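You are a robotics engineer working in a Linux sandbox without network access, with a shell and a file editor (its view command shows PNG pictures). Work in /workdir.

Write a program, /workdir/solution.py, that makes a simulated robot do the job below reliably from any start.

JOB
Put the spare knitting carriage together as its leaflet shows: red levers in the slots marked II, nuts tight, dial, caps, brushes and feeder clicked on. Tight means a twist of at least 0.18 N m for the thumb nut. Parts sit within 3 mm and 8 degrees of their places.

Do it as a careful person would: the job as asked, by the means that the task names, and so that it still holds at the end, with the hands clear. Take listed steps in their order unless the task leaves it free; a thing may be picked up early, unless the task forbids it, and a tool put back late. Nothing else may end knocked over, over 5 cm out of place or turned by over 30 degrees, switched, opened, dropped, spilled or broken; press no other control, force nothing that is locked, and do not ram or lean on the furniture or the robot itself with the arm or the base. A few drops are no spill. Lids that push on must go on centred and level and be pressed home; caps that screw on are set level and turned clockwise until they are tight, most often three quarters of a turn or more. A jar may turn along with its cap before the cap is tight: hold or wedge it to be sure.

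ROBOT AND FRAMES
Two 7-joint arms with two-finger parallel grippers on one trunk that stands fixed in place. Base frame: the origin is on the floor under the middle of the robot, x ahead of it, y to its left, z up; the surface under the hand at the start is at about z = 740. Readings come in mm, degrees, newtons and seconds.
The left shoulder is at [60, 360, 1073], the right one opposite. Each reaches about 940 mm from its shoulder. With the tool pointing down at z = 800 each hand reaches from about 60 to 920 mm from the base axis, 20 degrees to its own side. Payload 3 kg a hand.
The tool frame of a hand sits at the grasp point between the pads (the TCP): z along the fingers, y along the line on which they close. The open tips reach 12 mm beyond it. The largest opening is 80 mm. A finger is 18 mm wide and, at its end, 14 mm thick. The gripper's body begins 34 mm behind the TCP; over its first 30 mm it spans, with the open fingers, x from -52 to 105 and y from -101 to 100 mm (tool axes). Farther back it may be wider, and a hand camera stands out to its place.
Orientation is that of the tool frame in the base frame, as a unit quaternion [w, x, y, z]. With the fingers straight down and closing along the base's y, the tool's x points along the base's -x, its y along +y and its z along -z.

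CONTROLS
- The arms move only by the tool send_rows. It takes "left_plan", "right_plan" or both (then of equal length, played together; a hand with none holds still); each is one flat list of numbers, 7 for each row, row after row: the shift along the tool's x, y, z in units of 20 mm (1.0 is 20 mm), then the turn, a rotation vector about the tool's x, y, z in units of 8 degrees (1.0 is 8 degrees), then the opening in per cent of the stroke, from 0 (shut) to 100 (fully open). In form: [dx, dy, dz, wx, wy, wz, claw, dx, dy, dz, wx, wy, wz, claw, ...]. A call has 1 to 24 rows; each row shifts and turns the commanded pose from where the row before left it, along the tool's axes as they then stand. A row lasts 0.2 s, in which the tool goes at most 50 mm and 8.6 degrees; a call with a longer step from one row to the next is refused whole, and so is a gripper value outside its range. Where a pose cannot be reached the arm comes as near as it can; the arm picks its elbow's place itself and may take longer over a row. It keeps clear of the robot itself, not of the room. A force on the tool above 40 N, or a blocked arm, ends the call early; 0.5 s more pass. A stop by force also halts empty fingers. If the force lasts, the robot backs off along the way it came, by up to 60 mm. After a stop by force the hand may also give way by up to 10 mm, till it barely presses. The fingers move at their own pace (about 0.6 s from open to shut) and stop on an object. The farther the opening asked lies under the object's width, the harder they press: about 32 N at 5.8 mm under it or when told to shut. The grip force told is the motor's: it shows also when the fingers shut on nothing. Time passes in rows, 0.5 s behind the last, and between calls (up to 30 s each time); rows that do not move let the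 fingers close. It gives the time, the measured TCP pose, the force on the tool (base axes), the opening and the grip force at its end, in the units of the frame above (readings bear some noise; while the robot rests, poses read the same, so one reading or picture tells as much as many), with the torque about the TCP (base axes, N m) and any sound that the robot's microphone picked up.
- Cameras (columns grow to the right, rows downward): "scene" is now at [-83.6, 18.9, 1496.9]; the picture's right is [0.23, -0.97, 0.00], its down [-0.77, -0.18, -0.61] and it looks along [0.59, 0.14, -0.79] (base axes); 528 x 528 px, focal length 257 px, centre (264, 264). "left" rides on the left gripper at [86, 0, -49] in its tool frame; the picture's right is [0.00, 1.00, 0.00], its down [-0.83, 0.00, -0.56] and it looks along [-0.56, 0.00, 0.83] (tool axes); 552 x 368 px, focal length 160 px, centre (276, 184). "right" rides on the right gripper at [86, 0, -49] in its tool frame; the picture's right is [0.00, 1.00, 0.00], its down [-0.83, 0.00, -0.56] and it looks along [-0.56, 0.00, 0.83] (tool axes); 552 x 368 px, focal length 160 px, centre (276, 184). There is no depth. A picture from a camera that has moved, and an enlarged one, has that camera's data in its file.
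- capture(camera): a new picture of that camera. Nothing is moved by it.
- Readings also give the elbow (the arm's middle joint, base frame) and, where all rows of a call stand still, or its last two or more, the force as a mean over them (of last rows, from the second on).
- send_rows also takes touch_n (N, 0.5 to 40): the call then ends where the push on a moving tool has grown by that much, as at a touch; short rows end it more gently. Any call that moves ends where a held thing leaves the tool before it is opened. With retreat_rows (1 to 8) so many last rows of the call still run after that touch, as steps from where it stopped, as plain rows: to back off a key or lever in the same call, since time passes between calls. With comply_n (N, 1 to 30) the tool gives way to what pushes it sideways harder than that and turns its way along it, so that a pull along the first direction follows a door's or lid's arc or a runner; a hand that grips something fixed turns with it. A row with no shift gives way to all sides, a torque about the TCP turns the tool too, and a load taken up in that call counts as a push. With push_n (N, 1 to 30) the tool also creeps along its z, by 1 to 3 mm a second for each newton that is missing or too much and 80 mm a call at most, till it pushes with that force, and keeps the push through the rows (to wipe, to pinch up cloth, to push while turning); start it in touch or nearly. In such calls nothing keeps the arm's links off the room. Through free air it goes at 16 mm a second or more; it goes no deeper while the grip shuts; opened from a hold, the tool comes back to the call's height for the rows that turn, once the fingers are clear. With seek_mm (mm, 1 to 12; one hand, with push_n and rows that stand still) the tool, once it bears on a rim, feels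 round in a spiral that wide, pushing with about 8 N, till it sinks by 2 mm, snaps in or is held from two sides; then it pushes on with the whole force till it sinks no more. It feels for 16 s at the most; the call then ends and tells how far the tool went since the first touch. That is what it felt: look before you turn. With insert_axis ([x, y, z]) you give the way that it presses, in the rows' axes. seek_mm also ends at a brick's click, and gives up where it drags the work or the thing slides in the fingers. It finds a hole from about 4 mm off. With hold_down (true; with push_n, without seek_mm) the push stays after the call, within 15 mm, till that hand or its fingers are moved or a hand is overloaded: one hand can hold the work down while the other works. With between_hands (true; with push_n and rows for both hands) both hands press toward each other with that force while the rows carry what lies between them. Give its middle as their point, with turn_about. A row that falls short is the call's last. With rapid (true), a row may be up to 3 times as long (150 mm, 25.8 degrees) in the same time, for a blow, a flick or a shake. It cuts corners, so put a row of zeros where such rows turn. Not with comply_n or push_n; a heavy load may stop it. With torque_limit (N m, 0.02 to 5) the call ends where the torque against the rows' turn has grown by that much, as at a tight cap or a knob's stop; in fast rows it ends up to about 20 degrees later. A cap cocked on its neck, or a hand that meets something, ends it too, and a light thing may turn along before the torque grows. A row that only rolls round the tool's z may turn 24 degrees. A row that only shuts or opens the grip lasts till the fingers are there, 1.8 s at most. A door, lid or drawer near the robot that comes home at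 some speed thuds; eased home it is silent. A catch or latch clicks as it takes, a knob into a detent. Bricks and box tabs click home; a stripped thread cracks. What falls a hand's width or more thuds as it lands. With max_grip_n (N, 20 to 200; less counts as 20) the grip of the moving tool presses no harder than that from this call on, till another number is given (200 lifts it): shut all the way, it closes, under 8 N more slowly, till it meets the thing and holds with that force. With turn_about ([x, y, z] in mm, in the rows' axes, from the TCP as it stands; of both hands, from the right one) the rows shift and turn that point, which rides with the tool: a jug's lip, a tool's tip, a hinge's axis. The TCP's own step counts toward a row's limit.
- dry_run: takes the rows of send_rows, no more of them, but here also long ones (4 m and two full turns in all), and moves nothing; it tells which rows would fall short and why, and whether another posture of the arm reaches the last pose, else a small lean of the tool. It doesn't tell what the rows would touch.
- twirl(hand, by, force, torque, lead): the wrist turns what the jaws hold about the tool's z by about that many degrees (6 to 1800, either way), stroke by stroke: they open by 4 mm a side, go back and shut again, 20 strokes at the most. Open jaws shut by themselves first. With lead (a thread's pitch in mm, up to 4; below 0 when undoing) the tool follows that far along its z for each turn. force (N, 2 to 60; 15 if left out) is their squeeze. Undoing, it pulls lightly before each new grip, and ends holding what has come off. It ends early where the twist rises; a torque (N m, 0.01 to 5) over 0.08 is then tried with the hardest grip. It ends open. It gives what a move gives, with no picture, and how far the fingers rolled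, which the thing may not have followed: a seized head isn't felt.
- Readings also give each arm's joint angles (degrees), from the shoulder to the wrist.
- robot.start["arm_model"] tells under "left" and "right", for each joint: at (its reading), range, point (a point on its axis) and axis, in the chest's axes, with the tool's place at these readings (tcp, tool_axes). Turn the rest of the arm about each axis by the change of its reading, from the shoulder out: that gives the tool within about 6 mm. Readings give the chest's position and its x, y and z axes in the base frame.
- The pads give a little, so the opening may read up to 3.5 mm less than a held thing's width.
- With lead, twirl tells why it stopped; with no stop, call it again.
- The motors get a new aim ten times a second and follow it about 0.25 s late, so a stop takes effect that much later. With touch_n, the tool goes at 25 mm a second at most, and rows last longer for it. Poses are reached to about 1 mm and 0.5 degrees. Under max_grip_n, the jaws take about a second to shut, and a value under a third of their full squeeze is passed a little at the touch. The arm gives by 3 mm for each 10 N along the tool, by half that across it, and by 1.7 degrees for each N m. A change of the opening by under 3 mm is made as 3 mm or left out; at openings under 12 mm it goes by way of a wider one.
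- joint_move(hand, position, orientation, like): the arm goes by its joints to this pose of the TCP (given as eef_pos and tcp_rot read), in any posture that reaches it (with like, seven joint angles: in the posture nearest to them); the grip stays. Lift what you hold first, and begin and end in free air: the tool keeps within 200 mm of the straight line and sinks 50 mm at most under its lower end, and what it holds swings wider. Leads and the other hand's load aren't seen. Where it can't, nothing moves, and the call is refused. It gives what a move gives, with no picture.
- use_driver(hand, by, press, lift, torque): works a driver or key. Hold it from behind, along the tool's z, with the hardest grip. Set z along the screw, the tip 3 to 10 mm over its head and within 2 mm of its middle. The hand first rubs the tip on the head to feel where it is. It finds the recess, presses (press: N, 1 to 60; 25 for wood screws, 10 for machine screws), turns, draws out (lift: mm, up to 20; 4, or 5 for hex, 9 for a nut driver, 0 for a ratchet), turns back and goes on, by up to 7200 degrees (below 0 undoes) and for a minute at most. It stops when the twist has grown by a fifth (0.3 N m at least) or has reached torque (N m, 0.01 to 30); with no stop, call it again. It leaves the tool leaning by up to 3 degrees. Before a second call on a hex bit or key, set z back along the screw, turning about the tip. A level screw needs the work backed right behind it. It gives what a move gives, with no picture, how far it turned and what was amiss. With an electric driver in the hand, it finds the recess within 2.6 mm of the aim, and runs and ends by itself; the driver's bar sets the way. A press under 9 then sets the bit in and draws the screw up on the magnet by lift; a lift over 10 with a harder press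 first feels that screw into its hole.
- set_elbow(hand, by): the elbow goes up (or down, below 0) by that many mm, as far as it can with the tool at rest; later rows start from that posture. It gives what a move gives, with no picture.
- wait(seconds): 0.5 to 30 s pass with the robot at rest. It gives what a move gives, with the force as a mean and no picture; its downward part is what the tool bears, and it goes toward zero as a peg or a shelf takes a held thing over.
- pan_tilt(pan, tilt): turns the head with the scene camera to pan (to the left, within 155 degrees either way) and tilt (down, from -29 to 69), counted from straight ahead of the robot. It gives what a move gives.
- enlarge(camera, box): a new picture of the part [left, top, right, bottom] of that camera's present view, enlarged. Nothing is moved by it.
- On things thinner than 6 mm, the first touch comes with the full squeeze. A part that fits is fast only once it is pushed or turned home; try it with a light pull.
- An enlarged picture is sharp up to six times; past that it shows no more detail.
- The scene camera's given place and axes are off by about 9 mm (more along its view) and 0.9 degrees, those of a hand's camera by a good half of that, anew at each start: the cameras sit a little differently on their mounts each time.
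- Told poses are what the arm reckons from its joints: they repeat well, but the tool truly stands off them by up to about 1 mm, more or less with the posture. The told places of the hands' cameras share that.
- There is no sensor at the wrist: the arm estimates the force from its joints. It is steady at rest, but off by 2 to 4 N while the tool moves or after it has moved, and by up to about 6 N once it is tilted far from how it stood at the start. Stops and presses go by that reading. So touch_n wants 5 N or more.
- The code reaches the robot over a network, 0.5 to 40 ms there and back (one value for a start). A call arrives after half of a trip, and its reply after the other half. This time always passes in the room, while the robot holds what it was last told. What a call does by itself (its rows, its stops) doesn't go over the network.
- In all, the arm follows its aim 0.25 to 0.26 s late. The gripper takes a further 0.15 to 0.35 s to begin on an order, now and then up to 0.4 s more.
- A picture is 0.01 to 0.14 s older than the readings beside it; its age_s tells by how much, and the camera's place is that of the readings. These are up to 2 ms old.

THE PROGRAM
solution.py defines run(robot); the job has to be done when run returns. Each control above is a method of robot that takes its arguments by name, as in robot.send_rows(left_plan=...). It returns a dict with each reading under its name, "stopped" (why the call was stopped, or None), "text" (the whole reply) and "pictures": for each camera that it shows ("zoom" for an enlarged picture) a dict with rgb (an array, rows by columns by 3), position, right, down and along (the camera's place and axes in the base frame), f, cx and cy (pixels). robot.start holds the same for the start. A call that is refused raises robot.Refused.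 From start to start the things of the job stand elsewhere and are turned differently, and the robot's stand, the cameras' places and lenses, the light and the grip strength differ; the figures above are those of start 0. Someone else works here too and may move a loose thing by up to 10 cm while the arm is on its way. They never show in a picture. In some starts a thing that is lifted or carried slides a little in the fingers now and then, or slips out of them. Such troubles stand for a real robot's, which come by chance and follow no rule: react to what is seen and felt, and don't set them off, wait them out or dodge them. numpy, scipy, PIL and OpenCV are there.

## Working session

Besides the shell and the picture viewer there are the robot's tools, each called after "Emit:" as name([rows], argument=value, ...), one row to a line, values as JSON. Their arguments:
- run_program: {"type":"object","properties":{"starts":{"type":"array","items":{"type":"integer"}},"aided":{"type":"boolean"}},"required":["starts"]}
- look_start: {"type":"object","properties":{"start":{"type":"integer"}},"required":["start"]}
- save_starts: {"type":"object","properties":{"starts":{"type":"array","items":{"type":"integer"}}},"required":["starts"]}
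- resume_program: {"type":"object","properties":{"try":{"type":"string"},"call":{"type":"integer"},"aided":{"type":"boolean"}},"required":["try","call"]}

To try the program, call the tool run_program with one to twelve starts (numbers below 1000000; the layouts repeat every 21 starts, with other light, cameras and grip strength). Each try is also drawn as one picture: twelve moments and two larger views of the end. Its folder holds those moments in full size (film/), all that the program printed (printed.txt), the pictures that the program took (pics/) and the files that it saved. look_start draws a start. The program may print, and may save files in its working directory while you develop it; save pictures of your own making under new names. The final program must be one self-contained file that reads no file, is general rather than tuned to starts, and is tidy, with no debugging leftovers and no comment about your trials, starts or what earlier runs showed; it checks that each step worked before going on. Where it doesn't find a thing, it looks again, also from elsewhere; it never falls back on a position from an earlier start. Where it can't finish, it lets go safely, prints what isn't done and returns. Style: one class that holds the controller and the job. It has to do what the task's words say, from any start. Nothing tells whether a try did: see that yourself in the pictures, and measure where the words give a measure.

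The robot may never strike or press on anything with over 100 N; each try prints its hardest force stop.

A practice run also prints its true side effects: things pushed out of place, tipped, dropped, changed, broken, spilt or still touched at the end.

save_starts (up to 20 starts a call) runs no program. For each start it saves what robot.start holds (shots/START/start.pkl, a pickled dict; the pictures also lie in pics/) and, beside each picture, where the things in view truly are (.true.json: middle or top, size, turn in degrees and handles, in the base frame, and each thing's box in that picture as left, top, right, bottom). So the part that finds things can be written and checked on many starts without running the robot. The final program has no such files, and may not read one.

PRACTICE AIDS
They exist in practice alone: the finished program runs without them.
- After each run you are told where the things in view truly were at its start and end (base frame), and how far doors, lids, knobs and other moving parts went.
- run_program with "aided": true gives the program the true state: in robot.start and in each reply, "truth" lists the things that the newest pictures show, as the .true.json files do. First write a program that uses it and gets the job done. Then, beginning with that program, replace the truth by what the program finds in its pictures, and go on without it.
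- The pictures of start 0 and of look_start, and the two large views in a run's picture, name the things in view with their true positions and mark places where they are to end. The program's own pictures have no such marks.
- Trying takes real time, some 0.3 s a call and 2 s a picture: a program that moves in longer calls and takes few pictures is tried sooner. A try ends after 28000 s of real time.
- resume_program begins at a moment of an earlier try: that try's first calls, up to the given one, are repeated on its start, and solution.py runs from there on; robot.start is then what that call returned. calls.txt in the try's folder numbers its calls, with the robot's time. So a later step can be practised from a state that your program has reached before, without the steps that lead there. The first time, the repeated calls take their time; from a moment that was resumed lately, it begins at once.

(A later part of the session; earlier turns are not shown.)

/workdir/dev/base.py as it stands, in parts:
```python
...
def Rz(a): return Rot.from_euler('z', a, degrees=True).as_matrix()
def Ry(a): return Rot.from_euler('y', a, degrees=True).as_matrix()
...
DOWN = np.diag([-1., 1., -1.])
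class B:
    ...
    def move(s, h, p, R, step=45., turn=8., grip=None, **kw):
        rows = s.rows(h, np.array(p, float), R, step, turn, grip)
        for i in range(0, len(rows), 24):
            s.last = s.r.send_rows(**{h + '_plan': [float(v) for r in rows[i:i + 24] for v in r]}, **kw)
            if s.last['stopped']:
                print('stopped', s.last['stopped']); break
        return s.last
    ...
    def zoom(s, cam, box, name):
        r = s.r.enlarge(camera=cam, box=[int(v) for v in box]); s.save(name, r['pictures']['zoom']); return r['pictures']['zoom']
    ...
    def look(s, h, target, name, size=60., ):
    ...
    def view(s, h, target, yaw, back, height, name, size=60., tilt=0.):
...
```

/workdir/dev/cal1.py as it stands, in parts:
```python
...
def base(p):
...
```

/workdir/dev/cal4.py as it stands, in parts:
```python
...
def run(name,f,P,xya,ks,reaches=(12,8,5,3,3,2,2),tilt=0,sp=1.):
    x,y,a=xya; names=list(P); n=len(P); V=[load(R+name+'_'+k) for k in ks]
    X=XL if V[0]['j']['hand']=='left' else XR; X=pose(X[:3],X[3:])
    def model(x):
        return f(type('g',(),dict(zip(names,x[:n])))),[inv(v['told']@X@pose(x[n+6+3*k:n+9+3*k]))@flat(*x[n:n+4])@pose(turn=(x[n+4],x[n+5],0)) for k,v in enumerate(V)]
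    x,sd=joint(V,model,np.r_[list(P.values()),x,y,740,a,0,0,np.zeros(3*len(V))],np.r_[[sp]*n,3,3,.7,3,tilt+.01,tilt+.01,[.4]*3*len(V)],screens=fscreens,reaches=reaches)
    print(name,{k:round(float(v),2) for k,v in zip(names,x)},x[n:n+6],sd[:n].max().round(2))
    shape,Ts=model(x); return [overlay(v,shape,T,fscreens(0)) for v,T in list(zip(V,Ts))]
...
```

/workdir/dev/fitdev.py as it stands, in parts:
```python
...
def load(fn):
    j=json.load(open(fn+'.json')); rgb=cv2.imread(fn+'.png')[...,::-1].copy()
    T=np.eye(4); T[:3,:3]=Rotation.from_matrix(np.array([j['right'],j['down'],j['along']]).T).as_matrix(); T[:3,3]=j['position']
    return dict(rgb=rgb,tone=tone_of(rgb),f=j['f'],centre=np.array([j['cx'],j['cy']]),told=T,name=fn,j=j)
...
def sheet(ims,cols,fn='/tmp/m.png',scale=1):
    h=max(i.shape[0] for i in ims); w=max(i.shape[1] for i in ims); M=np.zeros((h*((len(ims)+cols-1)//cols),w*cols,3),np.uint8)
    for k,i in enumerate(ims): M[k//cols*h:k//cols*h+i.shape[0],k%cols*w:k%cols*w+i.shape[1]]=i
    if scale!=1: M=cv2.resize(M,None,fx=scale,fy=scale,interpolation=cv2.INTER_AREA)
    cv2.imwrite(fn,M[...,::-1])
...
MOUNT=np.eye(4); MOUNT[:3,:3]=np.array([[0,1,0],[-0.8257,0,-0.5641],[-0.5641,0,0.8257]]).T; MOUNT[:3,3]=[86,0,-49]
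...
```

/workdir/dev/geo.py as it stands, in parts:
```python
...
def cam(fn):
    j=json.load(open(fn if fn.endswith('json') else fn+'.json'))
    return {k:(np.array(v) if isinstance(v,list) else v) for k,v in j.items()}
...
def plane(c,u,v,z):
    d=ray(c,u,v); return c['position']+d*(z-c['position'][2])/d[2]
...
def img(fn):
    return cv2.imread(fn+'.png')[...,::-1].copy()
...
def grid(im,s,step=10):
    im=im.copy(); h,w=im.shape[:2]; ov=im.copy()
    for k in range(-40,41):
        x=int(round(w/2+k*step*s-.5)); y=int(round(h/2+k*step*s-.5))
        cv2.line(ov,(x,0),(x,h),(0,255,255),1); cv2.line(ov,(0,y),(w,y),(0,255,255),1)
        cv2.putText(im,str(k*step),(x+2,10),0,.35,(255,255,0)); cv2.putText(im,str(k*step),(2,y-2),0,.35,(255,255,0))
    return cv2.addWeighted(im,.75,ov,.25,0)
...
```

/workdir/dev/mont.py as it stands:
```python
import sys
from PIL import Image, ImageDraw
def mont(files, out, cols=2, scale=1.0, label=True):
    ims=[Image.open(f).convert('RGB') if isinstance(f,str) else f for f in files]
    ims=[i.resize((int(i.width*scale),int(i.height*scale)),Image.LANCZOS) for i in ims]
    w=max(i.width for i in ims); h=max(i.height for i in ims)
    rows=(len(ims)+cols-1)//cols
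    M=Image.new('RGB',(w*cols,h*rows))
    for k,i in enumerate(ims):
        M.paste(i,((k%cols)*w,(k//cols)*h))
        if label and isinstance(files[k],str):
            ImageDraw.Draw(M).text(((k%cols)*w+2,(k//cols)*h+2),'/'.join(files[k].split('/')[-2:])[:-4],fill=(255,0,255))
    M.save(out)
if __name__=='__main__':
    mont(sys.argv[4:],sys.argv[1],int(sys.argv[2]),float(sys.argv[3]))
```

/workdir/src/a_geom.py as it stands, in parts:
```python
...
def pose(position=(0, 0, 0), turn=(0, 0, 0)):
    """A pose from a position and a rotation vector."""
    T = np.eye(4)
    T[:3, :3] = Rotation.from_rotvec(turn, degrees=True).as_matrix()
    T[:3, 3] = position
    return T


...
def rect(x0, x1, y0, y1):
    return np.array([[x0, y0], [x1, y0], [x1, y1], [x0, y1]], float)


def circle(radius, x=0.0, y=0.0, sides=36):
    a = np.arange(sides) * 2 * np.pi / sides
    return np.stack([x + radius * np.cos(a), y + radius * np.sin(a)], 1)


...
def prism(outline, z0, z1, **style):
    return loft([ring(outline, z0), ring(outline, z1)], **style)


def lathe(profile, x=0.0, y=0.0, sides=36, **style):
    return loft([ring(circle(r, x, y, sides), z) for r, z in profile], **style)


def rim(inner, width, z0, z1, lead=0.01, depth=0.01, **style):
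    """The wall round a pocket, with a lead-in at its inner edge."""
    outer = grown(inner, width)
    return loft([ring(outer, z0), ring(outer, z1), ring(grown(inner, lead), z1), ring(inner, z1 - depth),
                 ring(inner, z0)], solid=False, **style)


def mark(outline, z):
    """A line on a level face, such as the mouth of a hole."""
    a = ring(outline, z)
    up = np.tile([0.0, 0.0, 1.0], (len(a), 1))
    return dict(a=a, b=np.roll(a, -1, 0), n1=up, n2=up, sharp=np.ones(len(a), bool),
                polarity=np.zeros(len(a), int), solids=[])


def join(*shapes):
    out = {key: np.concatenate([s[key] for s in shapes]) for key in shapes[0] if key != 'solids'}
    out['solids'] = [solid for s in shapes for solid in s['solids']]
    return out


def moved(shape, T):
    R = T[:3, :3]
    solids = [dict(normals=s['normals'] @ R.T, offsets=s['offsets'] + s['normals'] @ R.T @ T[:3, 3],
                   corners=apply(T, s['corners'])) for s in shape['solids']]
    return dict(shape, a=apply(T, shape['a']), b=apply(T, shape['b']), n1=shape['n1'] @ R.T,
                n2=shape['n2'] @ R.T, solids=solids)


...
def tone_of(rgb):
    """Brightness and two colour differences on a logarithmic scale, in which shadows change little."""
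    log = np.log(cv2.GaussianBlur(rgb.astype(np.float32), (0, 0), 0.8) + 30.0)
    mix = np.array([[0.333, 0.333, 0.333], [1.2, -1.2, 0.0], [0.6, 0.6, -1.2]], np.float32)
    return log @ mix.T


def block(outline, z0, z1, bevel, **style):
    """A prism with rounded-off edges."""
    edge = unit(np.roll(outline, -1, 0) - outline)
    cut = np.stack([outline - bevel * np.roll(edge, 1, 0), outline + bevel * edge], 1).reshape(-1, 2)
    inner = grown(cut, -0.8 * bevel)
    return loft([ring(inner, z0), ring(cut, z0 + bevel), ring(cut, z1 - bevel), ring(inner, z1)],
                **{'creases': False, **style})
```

View /tmp/m.png

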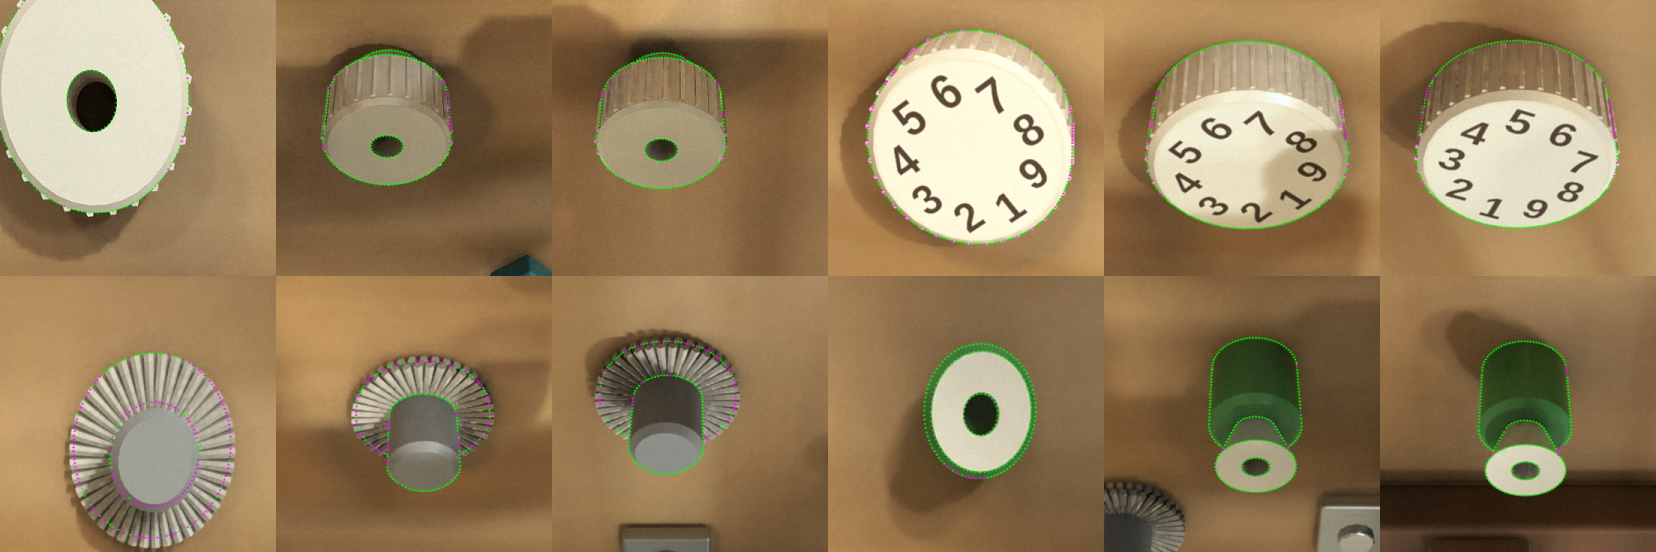

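```bash
cd /workdir; python3 - <<'EOF'
s=open('src/a_geom.py').read()
s=s.replace("log = np.log(cv2.GaussianBlur(rgb.astype(np.float32), (0, 0), 0.8) + 30.0)","log = cv2.GaussianBlur(np.log(rgb.astype(np.float32) + 40.0), (0, 0), 0.8)")
open('src/a_geom.py','w').write(s)
EOF
python3 dev/cal4.py scam trip ring cap nut dial feeder | grep -v "^cover\|^handle\|^sinker"
cat > dev/cal5.py <<'EOF'
from cal4 import *
def rod(r,y0,y1,z,sides=24):
    return moved(lathe([(r,y0),(r,y1)],sides=sides,creases=False),pose((0,0,z),(-90,0,0)))
def cover(g):
    return join(prism(rect(g.x0,g.x1,-g.w,g.w),g.zt,g.z),prism(rect(g.x0,g.x0+3,-g.w,g.w),g.zb,g.zt),prism(rect(g.x1-3,g.x1,-g.w,g.w),g.zb2,g.zt),
      mark(circle(g.r0),g.z),mark(circle(g.r1,36,68),g.z),mark(circle(g.r1,36,-68),g.z),
      block(rect(g.l0,g.l1,-g.lw,g.lw),g.z,g.lh,2),rim(rect(g.sx-g.si,g.sx+g.si,-g.si,g.si),g.sw,g.z,g.sh),mark(np.array([[g.m0,-g.mw],[g.m1,0],[g.m0,g.mw]]),g.z))
def handle(g):
    o=[]
    for s in (1,-1):
        o+=[prism(rect(-g.w,g.w,*sorted((s*g.y0,s*g.y1))),0,g.t),mark(circle(g.r,0,s*g.hy),g.t),lathe([(g.lr,g.t),(g.lr,32)],0,s*g.ly,creases=False)]
    return join(*o,rod(g.gr,-g.gl,g.gl,g.gz))
def sinker(g):
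    half=np.array([[g.xd,g.yd],[g.xa,g.ya],[g.xb,g.yb],[g.x0,g.yc]]); o=np.r_[half,half[::-1]*[1,-1]]
    L=[prism(o,0,g.t,**K),prism(rect(g.xd-5,g.x1,-g.yf,g.yf),0,g.t,**K),prism(rect(g.x1-g.ft,g.x1,-g.yf,g.yf),g.t,g.fh,**K)]
    for s in (1,-1): L+=[mark(circle(g.r,0,s*g.hy),g.t),lathe([(g.pr,g.t),(g.pr,g.ph-.8),(g.pr-.8,g.ph)],g.px,s*g.py,**K)]
    return join(*L,lathe([(g.pr,g.t),(g.pr,g.ph-.8),(g.pr-.8,g.ph)],g.qx,0,**K))
ims=run('cover',cover,dict(x0=-36,x1=84,w=90,zt=19.5,z=22.5,zb=3,zb2=3,r0=4.7,r1=5,l0=29,l1=43,lw=25,lh=37,sx=68,si=9.6,sw=2.5,sh=27,m0=-34,m1=-27,mw=4),(665,482.6,186),'t012',sp=2)
ims+=run('handle',handle,dict(w=12,y0=32,y1=80,t=6.5,r=5,hy=68,lr=5.5,ly=41,gr=8.5,gl=31,gz=43),(836,477,-86),'t012',sp=2)
ims+=run('sinker',sinker,dict(xd=5,yd=60,xa=-17,ya=101,xb=-32,yb=98,x0=-40,yc=88,t=3.5,x1=15,yf=60,ft=2,fh=14,r=4,hy=43,pr=3,ph=12,px=-24,py=81,qx=-25),(359.8,443.7,239),'t012',sp=2,tilt=2,reaches=(16,12,8,8,5,3,3,2,2))
sheet(ims,3)
EOF
python3 dev/cal5.py
```

```text
median |e| 0.121 inl 0.99
scam {'d': 27.66, 'b': 18.86, 't': 8.92, 'c': 0.67} [ 682.17 -239.76  740.19  235.5     0.      0.  ] 0.08
median |e| 0.18 inl 0.93
trip {'a': 17.75, 'c': 0.59, 'n0': 4.77, 'n1': 1.44, 'l': 24.82, 'z0': 9.18, 'z1': 14.73} [ 650.8  -135.11  740.27   61.8    -0.     -0.  ] 0.15
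median |e| 0.233 inl 0.97
ring {'r': 25.83, 'c': 0.92, 'c0': 0.76, 'hole': 4.51} [485.37 -66.25 740.31   0.71  -0.    -0.  ] 0.13
median |e| 0.142 inl 0.95
cap {'r': 8.88, 'c0': 0.21, 'c': 1.35} [ 462.02 -232.39  740.26    0.04    0.     -0.  ] 0.48
median |e| 0.165 inl 0.93
nut {'r0': 8.05, 'z0': 6.86, 'r': 13.0, 'c': 1.0, 'hole': 3.32} [393.56  85.58 739.61  -0.51   0.    -0.  ] 0.13
median |e| 0.288 inl 0.81
dial {'r': 21.99, 'c': 1.3} [ 841.6  -310.22  740.2    -1.39   -0.     -0.  ] 0.19
median |e| 0.252 inl 0.97
feeder {'r': 9.87, 'z1': 17.89, 'c': 1.16, 'r1': 4.46, 'r2': 8.09, 'h': 26.98, 'hole': 2.83} [596.03 -30.2  740.23   0.45  -0.    -0.  ] 0.27
median |e| 0.23 inl 0.68
cover {'x0': -35.94, 'x1': 84.01, 'w': 89.95, 'zt': 23.29, 'z': 23.33, 'zb': -0.26, 'zb2': 0.52, 'r0': 4.71, 'r1': 4.75, 'l0': 29.88, 'l1': 43.97, 'lw': 24.05, 'lh': 37.18, 'sx': 69.84, 'si': 10.65, 'sw': 2.05, 'sh': 25.82, 'm0': -34.12, 'm1': -27.33, 'mw': 3.89} [665.13 482.26 739.74 186.11  -0.     0.  ] 1.03
median |e| 0.253 inl 0.93
handle {'w': 11.99, 'y0': 34.06, 'y1': 79.95, 't': 7.37, 'r': 4.83, 'hy': 68.04, 'lr': 5.2, 'ly': 41.94, 'gr': 8.82, 'gl': 31.0, 'gz': 43.63} [836.96 476.65 739.69 -86.11   0.     0.  ] 0.23
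median |e| 0.329 inl 0.81
sinker {'xd': 6.53, 'yd': 57.54, 'xa': -15.3, 'ya': 101.2, 'xb': -32.05, 'yb': 98.83, 'x0': -40.83, 'yc': 88.08, 't': 0.85, 'x1': 15.19, 'yf': 59.89, 'ft': 1.94, 'fh': 11.28, 'r': 3.68, 'hy': 43.07, 'pr': 2.85, 'ph': 10.36, 'px': -24.03, 'py': 81.0, 'qx': -25.92} [360.22 443.07 741.13 239.11   1.25   2.39] 0.72
```

View /tmp/m.png

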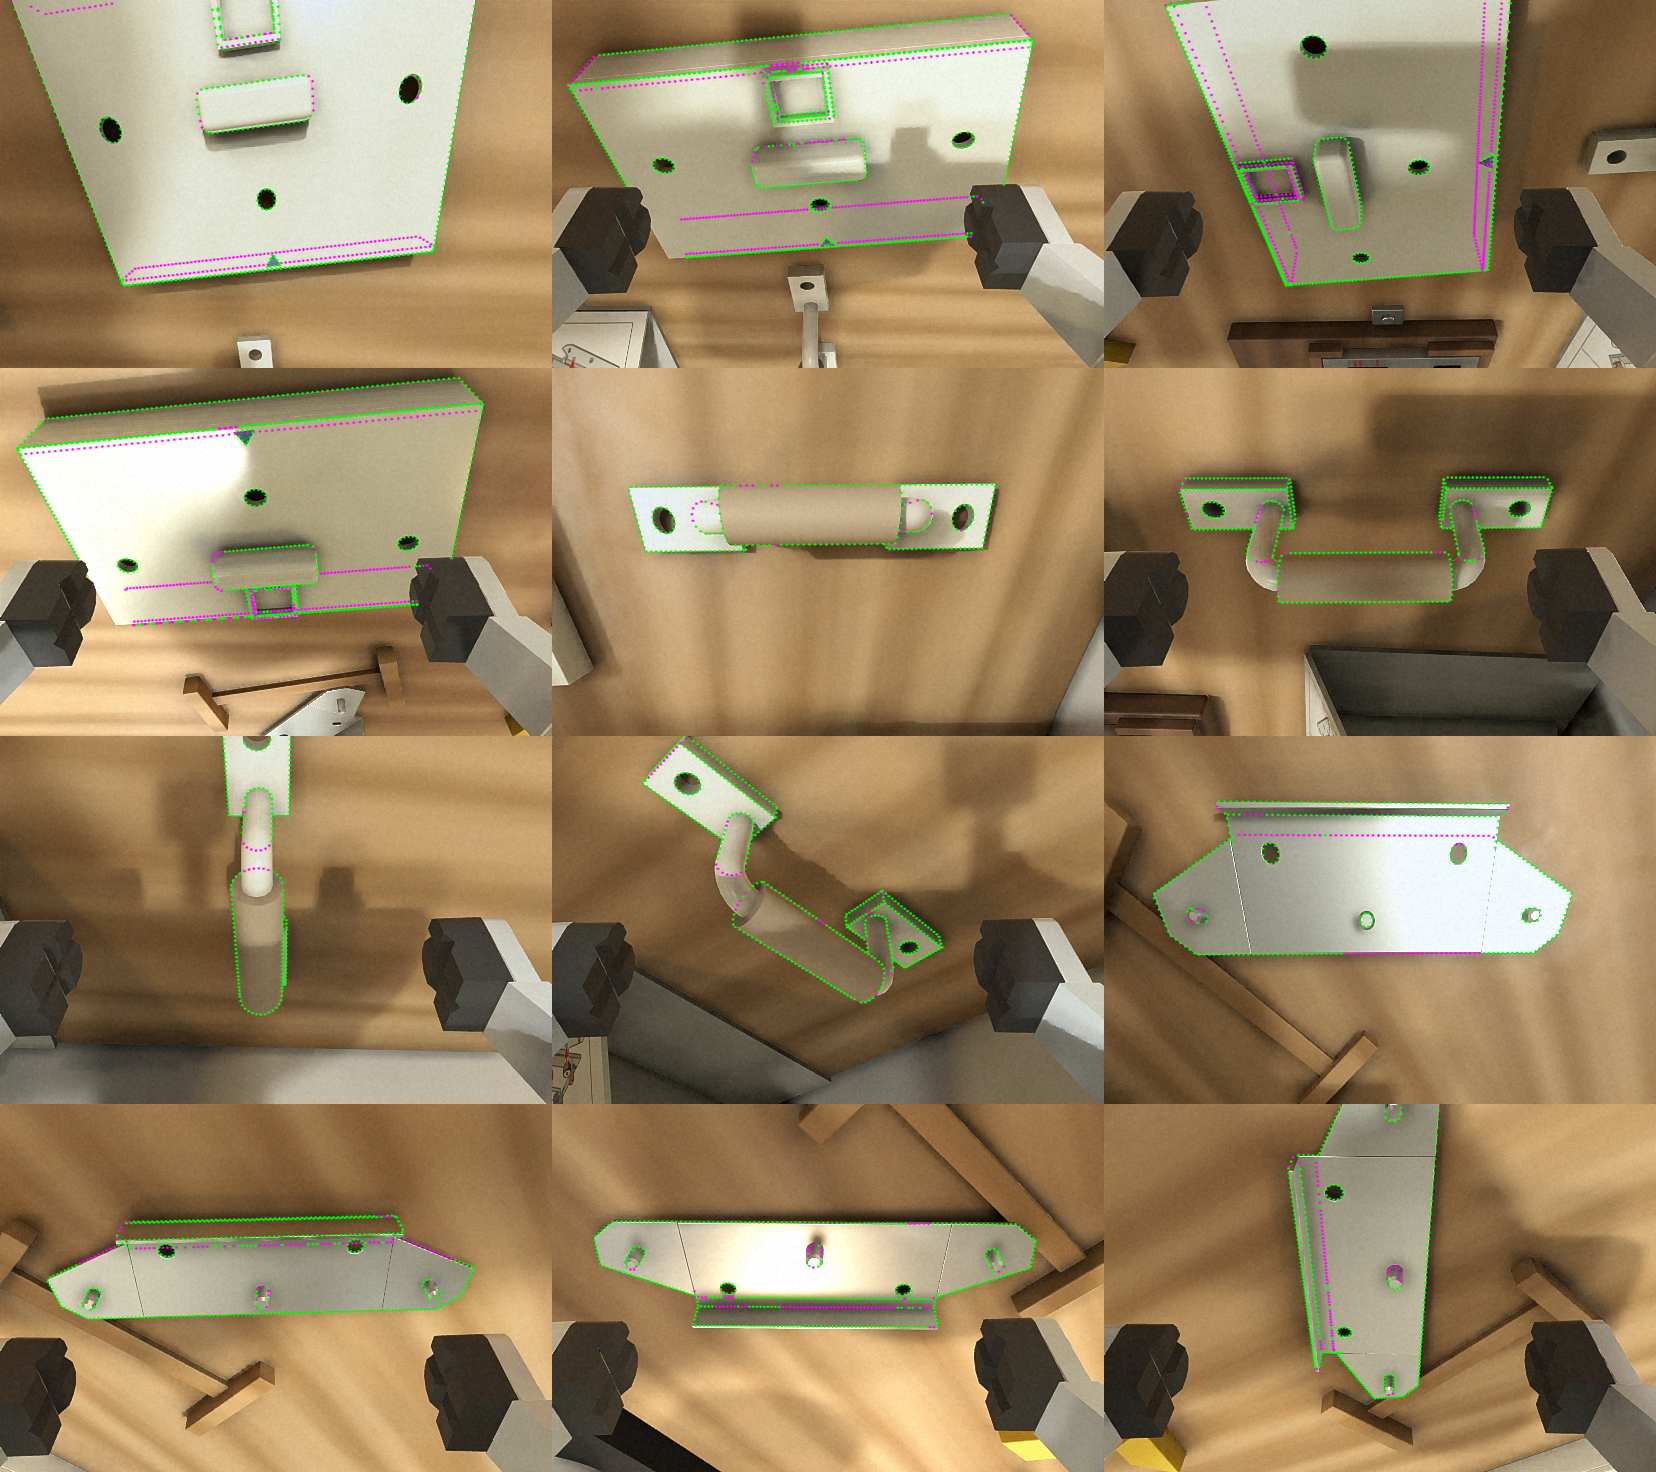

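```bash
cd /workdir
cat > dev/e4.py <<'EOF'
def run(robot):
    b = B(robot)
    b.move('right', [550, -330, 1000], DOWN)
    b.move('left', [560, 130, 950], DOWN)
    R = Rz(90) @ Ry(-56) @ DOWN
    b.move('right', [560, -110, 975], R)
    print(b.last['text'])
    for k, yaw in enumerate((0, -90, 90)):
        b.move('left', [560, 130, 950], Rz(yaw) @ DOWN, grip=40)
        b.last = robot.wait(seconds=0.5)
        print(b.last['left_eef_pos'], b.last['left_tcp_rot'], b.last['left_gripper_width'])
        b.look('right', [560, 130, 1010], 'g%d' % k, 240)
        b.look('right', [560, 130, 965], 'gz%d' % k, 80)
    b.move('right', [550, -330, 1000], DOWN)
    b.move('left', [380, 0, 850], DOWN)
    for g in (100, 65, 33, 10):
        b.move('left', [380, 0, 850], DOWN, grip=g)
        b.last = robot.wait(seconds=1)
        print(b.last['left_gripper_width'])
        b.zoom('left', [156, 164, 396, 324], 'f%d' % g)
    b.move('left', [560, 130, 1000], DOWN, grip=100)
    b.view('left', [860, 420, 800], -60, 120, 330, 'lf0', 600)
    b.view('left', [860, 160, 850], 0, 280, 330, 'lf1', 600)
    b.view('left', [860, 160, 850], -50, 280, 330, 'lf2', 600)
    b.move('left', [450, 560, 1100], DOWN)
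    b.view('right', [860, 60, 850], 60, 280, 330, 'lf3', 600)
EOF
cat dev/base.py dev/e4.py > solution.py
```

```text
(no output)
```

Emit:
run_program(starts=[0], aided=true)

```text
start 0: the program ran to its end; ended at 52 s after 49 calls; force stops 0; side effects: none; picture: runs/006_start0/film.png
truly, at the start (base frame, mm): raising cam middle [416.0, 254.0, 747.0], turned -22.0 degrees; stitch cam middle [773.0, -198.0, 747.0], turned -87.0 degrees; stitch cam middle [681.0, -240.0, 747.0], turned 146.0 degrees; loose hold lever middle [385.0, 178.0, 756.0], turned 108.0 degrees; loose slip lever middle [481.0, 133.0, 756.0], turned -137.0 degrees; loose hold lever middle [584.0, -265.0, 756.0], turned -127.0 degrees; loose slip lever middle [345.0, -201.0, 756.0], turned 67.0 degrees; carriage cover middle [640.0, 480.0, 759.0], turned 96.0 degrees; dial ring middle [484.0, -67.0, 744.0], turned -177.0 degrees; loose carriage handle middle [836.0, 477.0, 766.0], turned 4.0 degrees; counter tripper middle [653.0, -128.0, 749.0], turned -28.0 degrees; sinker plate middle [366.0, 454.0, 749.0], turned 149.0 degrees; numbered dial middle [840.0, -311.0, 748.0], turned 138.0 degrees; handle cap middle [393.0, -94.0, 748.0], turned 140.0 degrees; handle cap middle [461.0, -233.0, 748.0], turned -3.0 degrees; thumb nut middle [393.0, 86.0, 750.0], turned 41.0 degrees
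truly, at the end (base frame, mm): raising cam middle [416.0, 254.0, 747.0], turned -22.0 degrees; stitch cam middle [773.0, -198.0, 747.0], turned -87.0 degrees; stitch cam middle [681.0, -240.0, 747.0], turned 146.0 degrees; loose hold lever middle [385.0, 178.0, 756.0], turned 108.0 degrees; loose slip lever middle [481.0, 133.0, 756.0], turned -137.0 degrees; loose hold lever middle [584.0, -265.0, 756.0], turned -127.0 degrees; loose slip lever middle [345.0, -201.0, 756.0], turned 67.0 degrees; carriage cover middle [640.0, 480.0, 759.0], turned 96.0 degrees; dial ring middle [484.0, -67.0, 744.0], turned -177.0 degrees; loose carriage handle middle [836.0, 477.0, 766.0], turned 4.0 degrees; counter tripper middle [653.0, -128.0, 749.0], turned -28.0 degrees; sinker plate middle [366.0, 454.0, 749.0], turned 149.0 degrees; numbered dial middle [840.0, -311.0, 748.0], turned 138.0 degrees; handle cap middle [393.0, -94.0, 748.0], turned 140.0 degrees; handle cap middle [461.0, -233.0, 748.0], turned -3.0 degrees; thumb nut middle [393.0, 86.0, 750.0], turned 41.0 degrees
t: 5.6
left_eef_pos: [559.4, 130.0, 950.3]
left_tcp_rot: [0.001, -0.001, 1.0, -0.001]
left_contact_force: [-1.2, 1.0, 0.8]
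left_wrist_torque: [0.08, -0.24, -0.13]
left_gripper_width: 80.0
left_grip_force: 0.1
left_joint angles: [14.9, 9.5, 9.9, 125.9, -2.2, 44.7, 26.4]
left_elbow: [183.9, 312.0, 1370.9]
right_eef_pos: [560.6, -110.0, 975.3]
right_tcp_rot: [0.332, -0.624, 0.625, 0.331]
right_contact_force: [0.3, 0.2, 0.4]
right_wrist_torque: [0.14, 0.17, 0.36]
right_gripper_width: 80.0
right_grip_force: 0.1
right_joint angles: [15.1, 9.1, -0.9, 129.6, 75.2, 56.3, -129.9]
right_elbow: [186.9, -327.0, 1372.1]
right joints allow a turn about the tool's z of: [240.0, -70.0]
chest position: [-0.2, -0.1, 1073.0]
chest axes: [[1.0, 0.0, 0.0002], [0.0, 1.0, 0.0001], [-0.0002, -0.0001, 1.0]]
head pan, tilt: [13.3, 52.4]
[560.6, 130.2, 950.0] [-0.001, -0.001, 1.0, 0.003] 32.2
[559.9, 129.7, 949.8] [0.004, 0.71, 0.705, -0.003] 32.2
[559.7, 129.9, 949.7] [-0.001, 0.708, -0.706, -0.002] 32.2
80.0
52.1
26.0
8.1
lf0 off by 469.79542061500075
lf1 off by 152.91808264557852
lf2 off by 293.80623626689487
```

```bash
cd /workdir; R=runs/006_start0; python3 dev/mont.py /tmp/m.png 3 1 $R/g{0,1,2}.png $R/gz{0,1}.png $R/f{100,33}.png $R/lf{0,1,2,3}.png $R/f65.png
```

```text
(no output)
```

View /tmp/m.png

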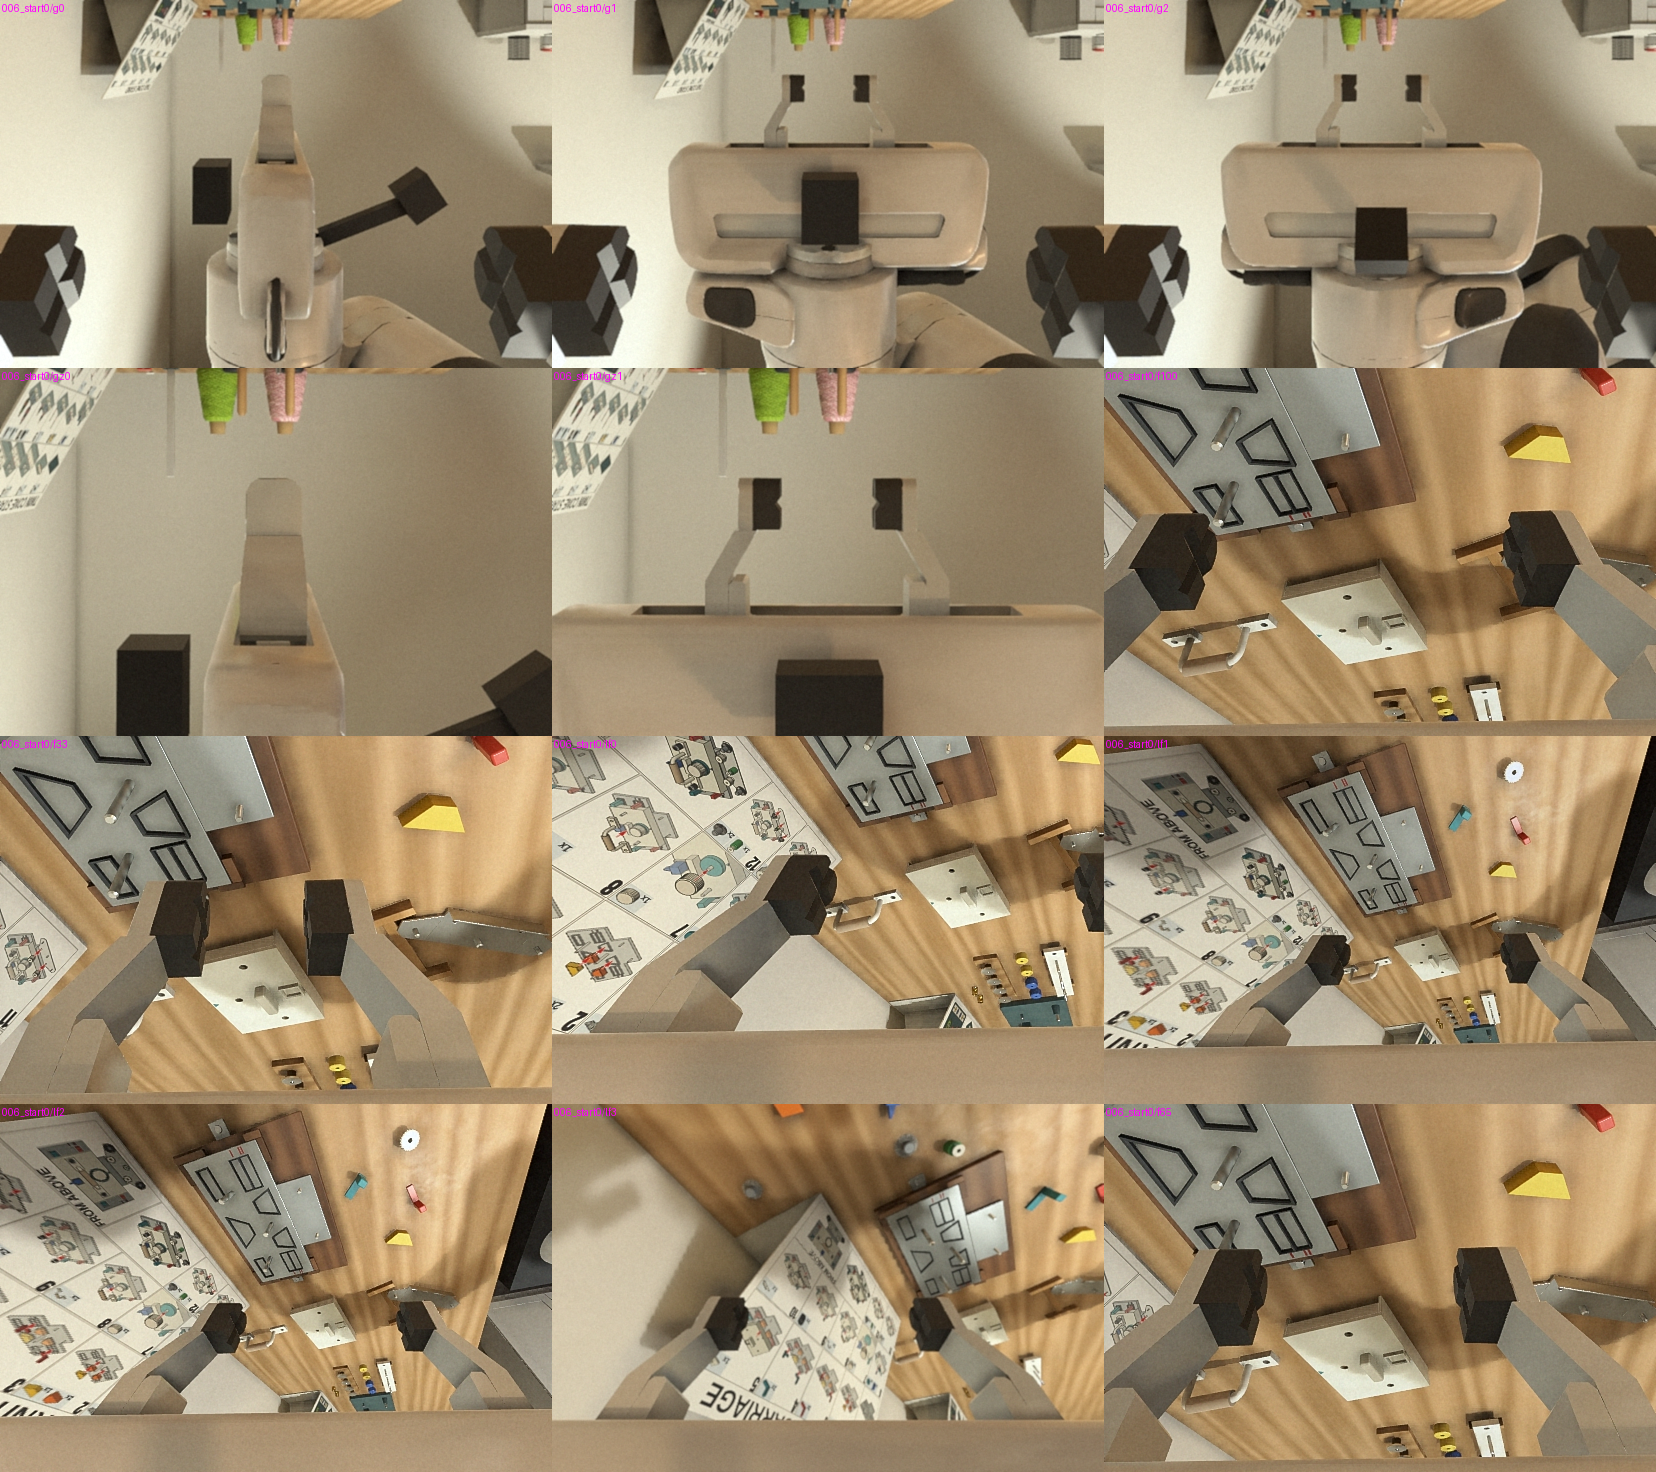

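```bash
cd /workdir; cat > dev/cal6.py <<'EOF'
from fitdev import *
import geo
XL=np.load('/tmp/x1.npy')[:6]; XR=np.load('/tmp/xr.npy'); XL[:3]+=MOUNT[:3,:3].T@[0,0,-2.1]
def C(n):
    v=load(n); X=XR if v['j'].get('hand','left')=='right' else XL; T=v['told']@pose(X[:3],X[3:]); return dict(position=T[:3,3],right=T[:3,0],down=T[:3,1],along=T[:3,2],f=v['f'],cx=v['centre'][0],cy=v['centre'][1])
R='runs/006_start0/'
ims=[geo.grid(geo.rect(C(R+n),geo.img(R+n),[560,130,1010],[1,0,0],[0,0,-1],800,600,3),3) for n in ('g0','g1')]
ims+=[geo.grid(geo.rect(C(R+n),geo.img(R+n),[560,130,960],[1,0,0],[0,0,-1],800,500,8),8,5) for n in ('gz0','gz1')]
sheet(ims,2)
def tri(o): return geo.tri([(C(n),u%552,v%368) for n,u,v in o])
print([load(R+n)['f'] for n in ('g0','lf3','lf1','f100')])
print('leaf foot R',geo.plane(C(R+'lf3'),820-552,1193-1104,740),geo.plane(C(R+'lf1'),1205-1104,744-736,740),'L',geo.plane(C(R+'lf1'),1350-1104,940-736,740),geo.plane(C(R+'lf0'),843-552,862-736,740))
print('rear foot',geo.plane(C(R+'lf3'),741-552,1238-1104,740),'wall',geo.plane(C(R+'lf3'),600-552,1104-1104,740),geo.plane(C(R+'lf0'),890-552,997-736,740),geo.plane(C(R+'lf0'),812-552,935-736,740))
s=geo.cam('runs/003_start0/a_leaf'); s['position']=s['position']-[5,13,0]
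print('top R',geo.tri([(s,467,71),(C(R+'lf3'),682-552,1385-1104)]), geo.plane(s,386,453,740))
print('table front',geo.plane(C(R+'lf1'),1650-1104,736-736,740),geo.plane(C(R+'lf1'),1570-1104,1040-736,740))
EOF
python3 dev/cal6.py
```

```text
[506.3, 208.3, 191.9, 367.1]
leaf foot R [805.72 -63.4  740.  ] [799.79 -66.31 740.  ] L [824.62 362.39 740.  ] [811.96 363.58 740.  ]
rear foot [989.63 -60.22 740.  ] wall [ 997.21 -324.93  740.  ] [972.89 896.92 740.  ] [991.34 552.87 740.  ]
top R [ 940.73  -62.98 1001.02] [803.99 -64.64 740.  ]
table front [202.58  95.76 740.  ] [ 179.97 1352.14  740.  ]
```

View /tmp/m.png

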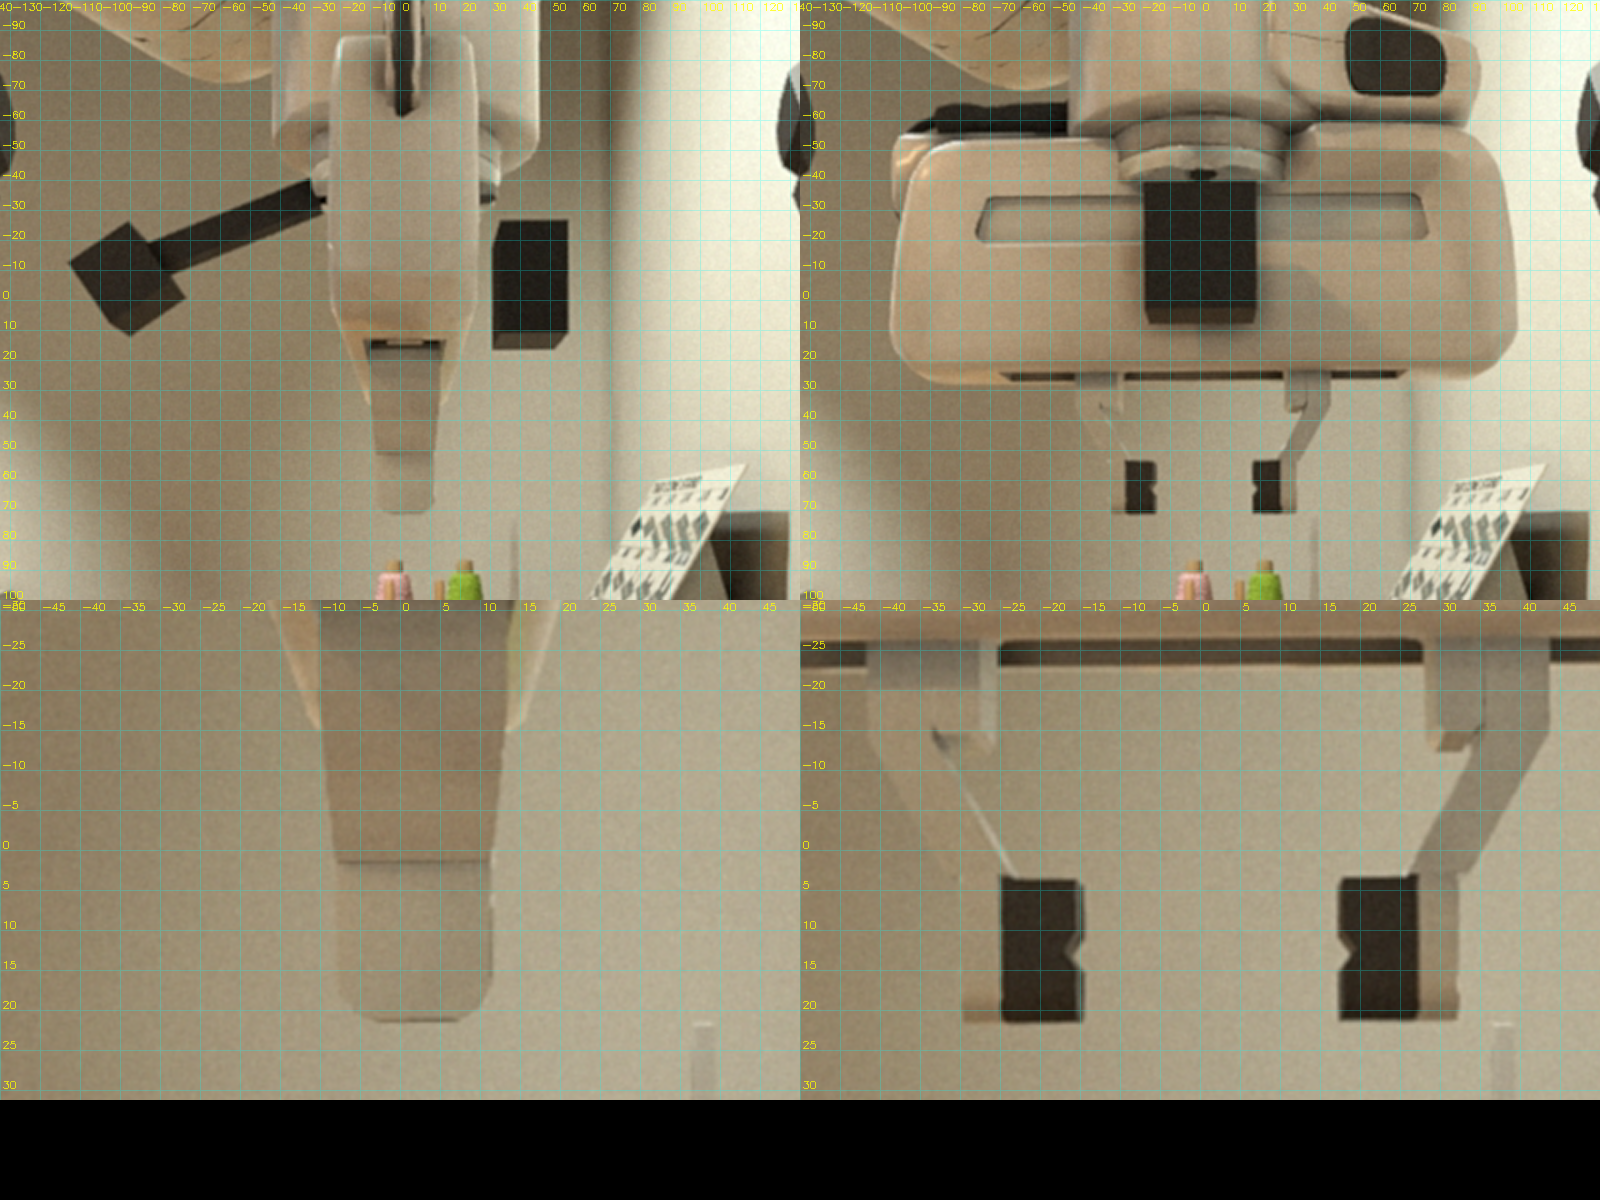

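```bash
cd /workdir
python3 - <<'EOF'
import json,numpy as np
L=[]
for s in range(20):
    for x in json.load(open(f'shots/{s}/pics/000_scene.true.json'))['things']:
        c=np.array(x['centre']); d=[np.hypot(c[0]-60,c[1]-y) for y in (360,-360)]
        L.append((round(min(d)),s,x['name'],c[:2].tolist(),x['yaw']))
L.sort(reverse=True)
for l in L:
    if l[0]>780: print(l)
print(len(L)); print(L[-5:])
EOF
```

```text
(884, 16, 'loose hold lever', [871.0, 7.0], -54.0)
(880, 1, 'loose slip lever', [879.0, -38.0], 170.0)
(875, 15, 'numbered dial', [919.0, -194.0], 5.0)
(873, 2, 'loose carriage handle', [930.0, 427.0], 136.0)
(871, 19, 'loose carriage handle', [926.0, 454.0], 169.0)
(871, 10, 'loose slip lever', [912.0, -181.0], -90.0)
(870, 12, 'dial ring', [905.0, -152.0], -131.0)
(864, 7, 'stitch cam', [881.0, -91.0], -125.0)
(863, 3, 'numbered dial', [906.0, -192.0], 80.0)
(862, 10, 'loose hold lever', [922.0, -377.0], -175.0)
(862, 4, 'numbered dial', [887.0, -117.0], -11.0)
(860, 9, 'loose carriage handle', [889.0, 590.0], -116.0)
(858, 19, 'thumb nut', [901.0, -190.0], -52.0)
(855, 9, 'loose slip lever', [860.0, -58.0], -85.0)
(849, 17, 'handle cap', [880.0, -139.0], 58.0)
(849, 17, 'handle cap', [856.0, -64.0], -105.0)
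(848, 14, 'loose carriage handle', [893.0, 518.0], -160.0)
(848, 7, 'loose slip lever', [891.0, -191.0], -131.0)
(846, 18, 'stitch cam', [870.0, -116.0], -63.0)
(846, 17, 'loose carriage handle', [863.0, 625.0], -155.0)
(845, 16, 'loose carriage handle', [872.0, 593.0], 34.0)
(845, 13, 'loose carriage handle', [873.0, 592.0], 91.0)
(845, 2, 'loose hold lever', [886.0, -181.0], 9.0)
(841, 18, 'loose carriage handle', [889.0, 500.0], -159.0)
(840, 13, 'loose hold lever', [825.0, -13.0], -40.0)
(835, 16, 'thumb nut', [864.0, -133.0], 135.0)
(835, 13, 'numbered dial', [859.0, -118.0], 102.0)
(831, 6, 'loose carriage handle', [841.0, 644.0], -65.0)
(830, 2, 'loose hold lever', [813.0, -10.0], 86.0)
(828, 4, 'loose carriage handle', [877.0, 497.0], -107.0)
(827, 1, 'loose carriage handle', [864.0, 553.0], -164.0)
(819, 7, 'loose carriage handle', [863.0, 521.0], 82.0)
(814, 8, 'loose carriage handle', [863.0, 492.0], 90.0)
(813, 19, 'loose hold lever', [830.0, -100.0], -124.0)
(809, 16, 'handle cap', [800.0, -32.0], 49.0)
(809, 5, 'loose hold lever', [842.0, -152.0], -162.0)
(805, 12, 'loose carriage handle', [856.0, 479.0], 4.0)
(804, 4, 'loose hold lever', [856.0, -244.0], 35.0)
(803, 3, 'loose carriage handle', [854.0, 479.0], -8.0)
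(802, 18, 'stitch cam', [844.0, -190.0], 97.0)
(795, 15, 'loose hold lever', [854.0, -315.0], -70.0)
(791, 13, 'raising cam', [767.0, 6.0], -105.0)
(788, 2, 'loose slip lever', [847.0, -404.0], 142.0)
(787, 13, 'dial ring', [830.0, -195.0], -101.0)
(786, 3, 'loose hold lever', [821.0, -165.0], -58.0)
(785, 15, 'handle cap', [804.0, -111.0], 7.0)
(785, 0, 'loose carriage handle', [836.0, 477.0], 4.0)
(782, 0, 'numbered dial', [840.0, -311.0], 138.0)
320
[(326, 0, 'loose slip lever', [345.0, -201.0], 67.0), (320, 0, 'sinker plate', [366.0, 454.0], 149.0), (308, 4, 'sinker plate', [368.0, 350.0], 90.0), (298, 5, 'sinker plate', [345.0, 272.0], 40.0), (295, 9, 'sinker plate', [347.0, 428.0], 166.0)]
```

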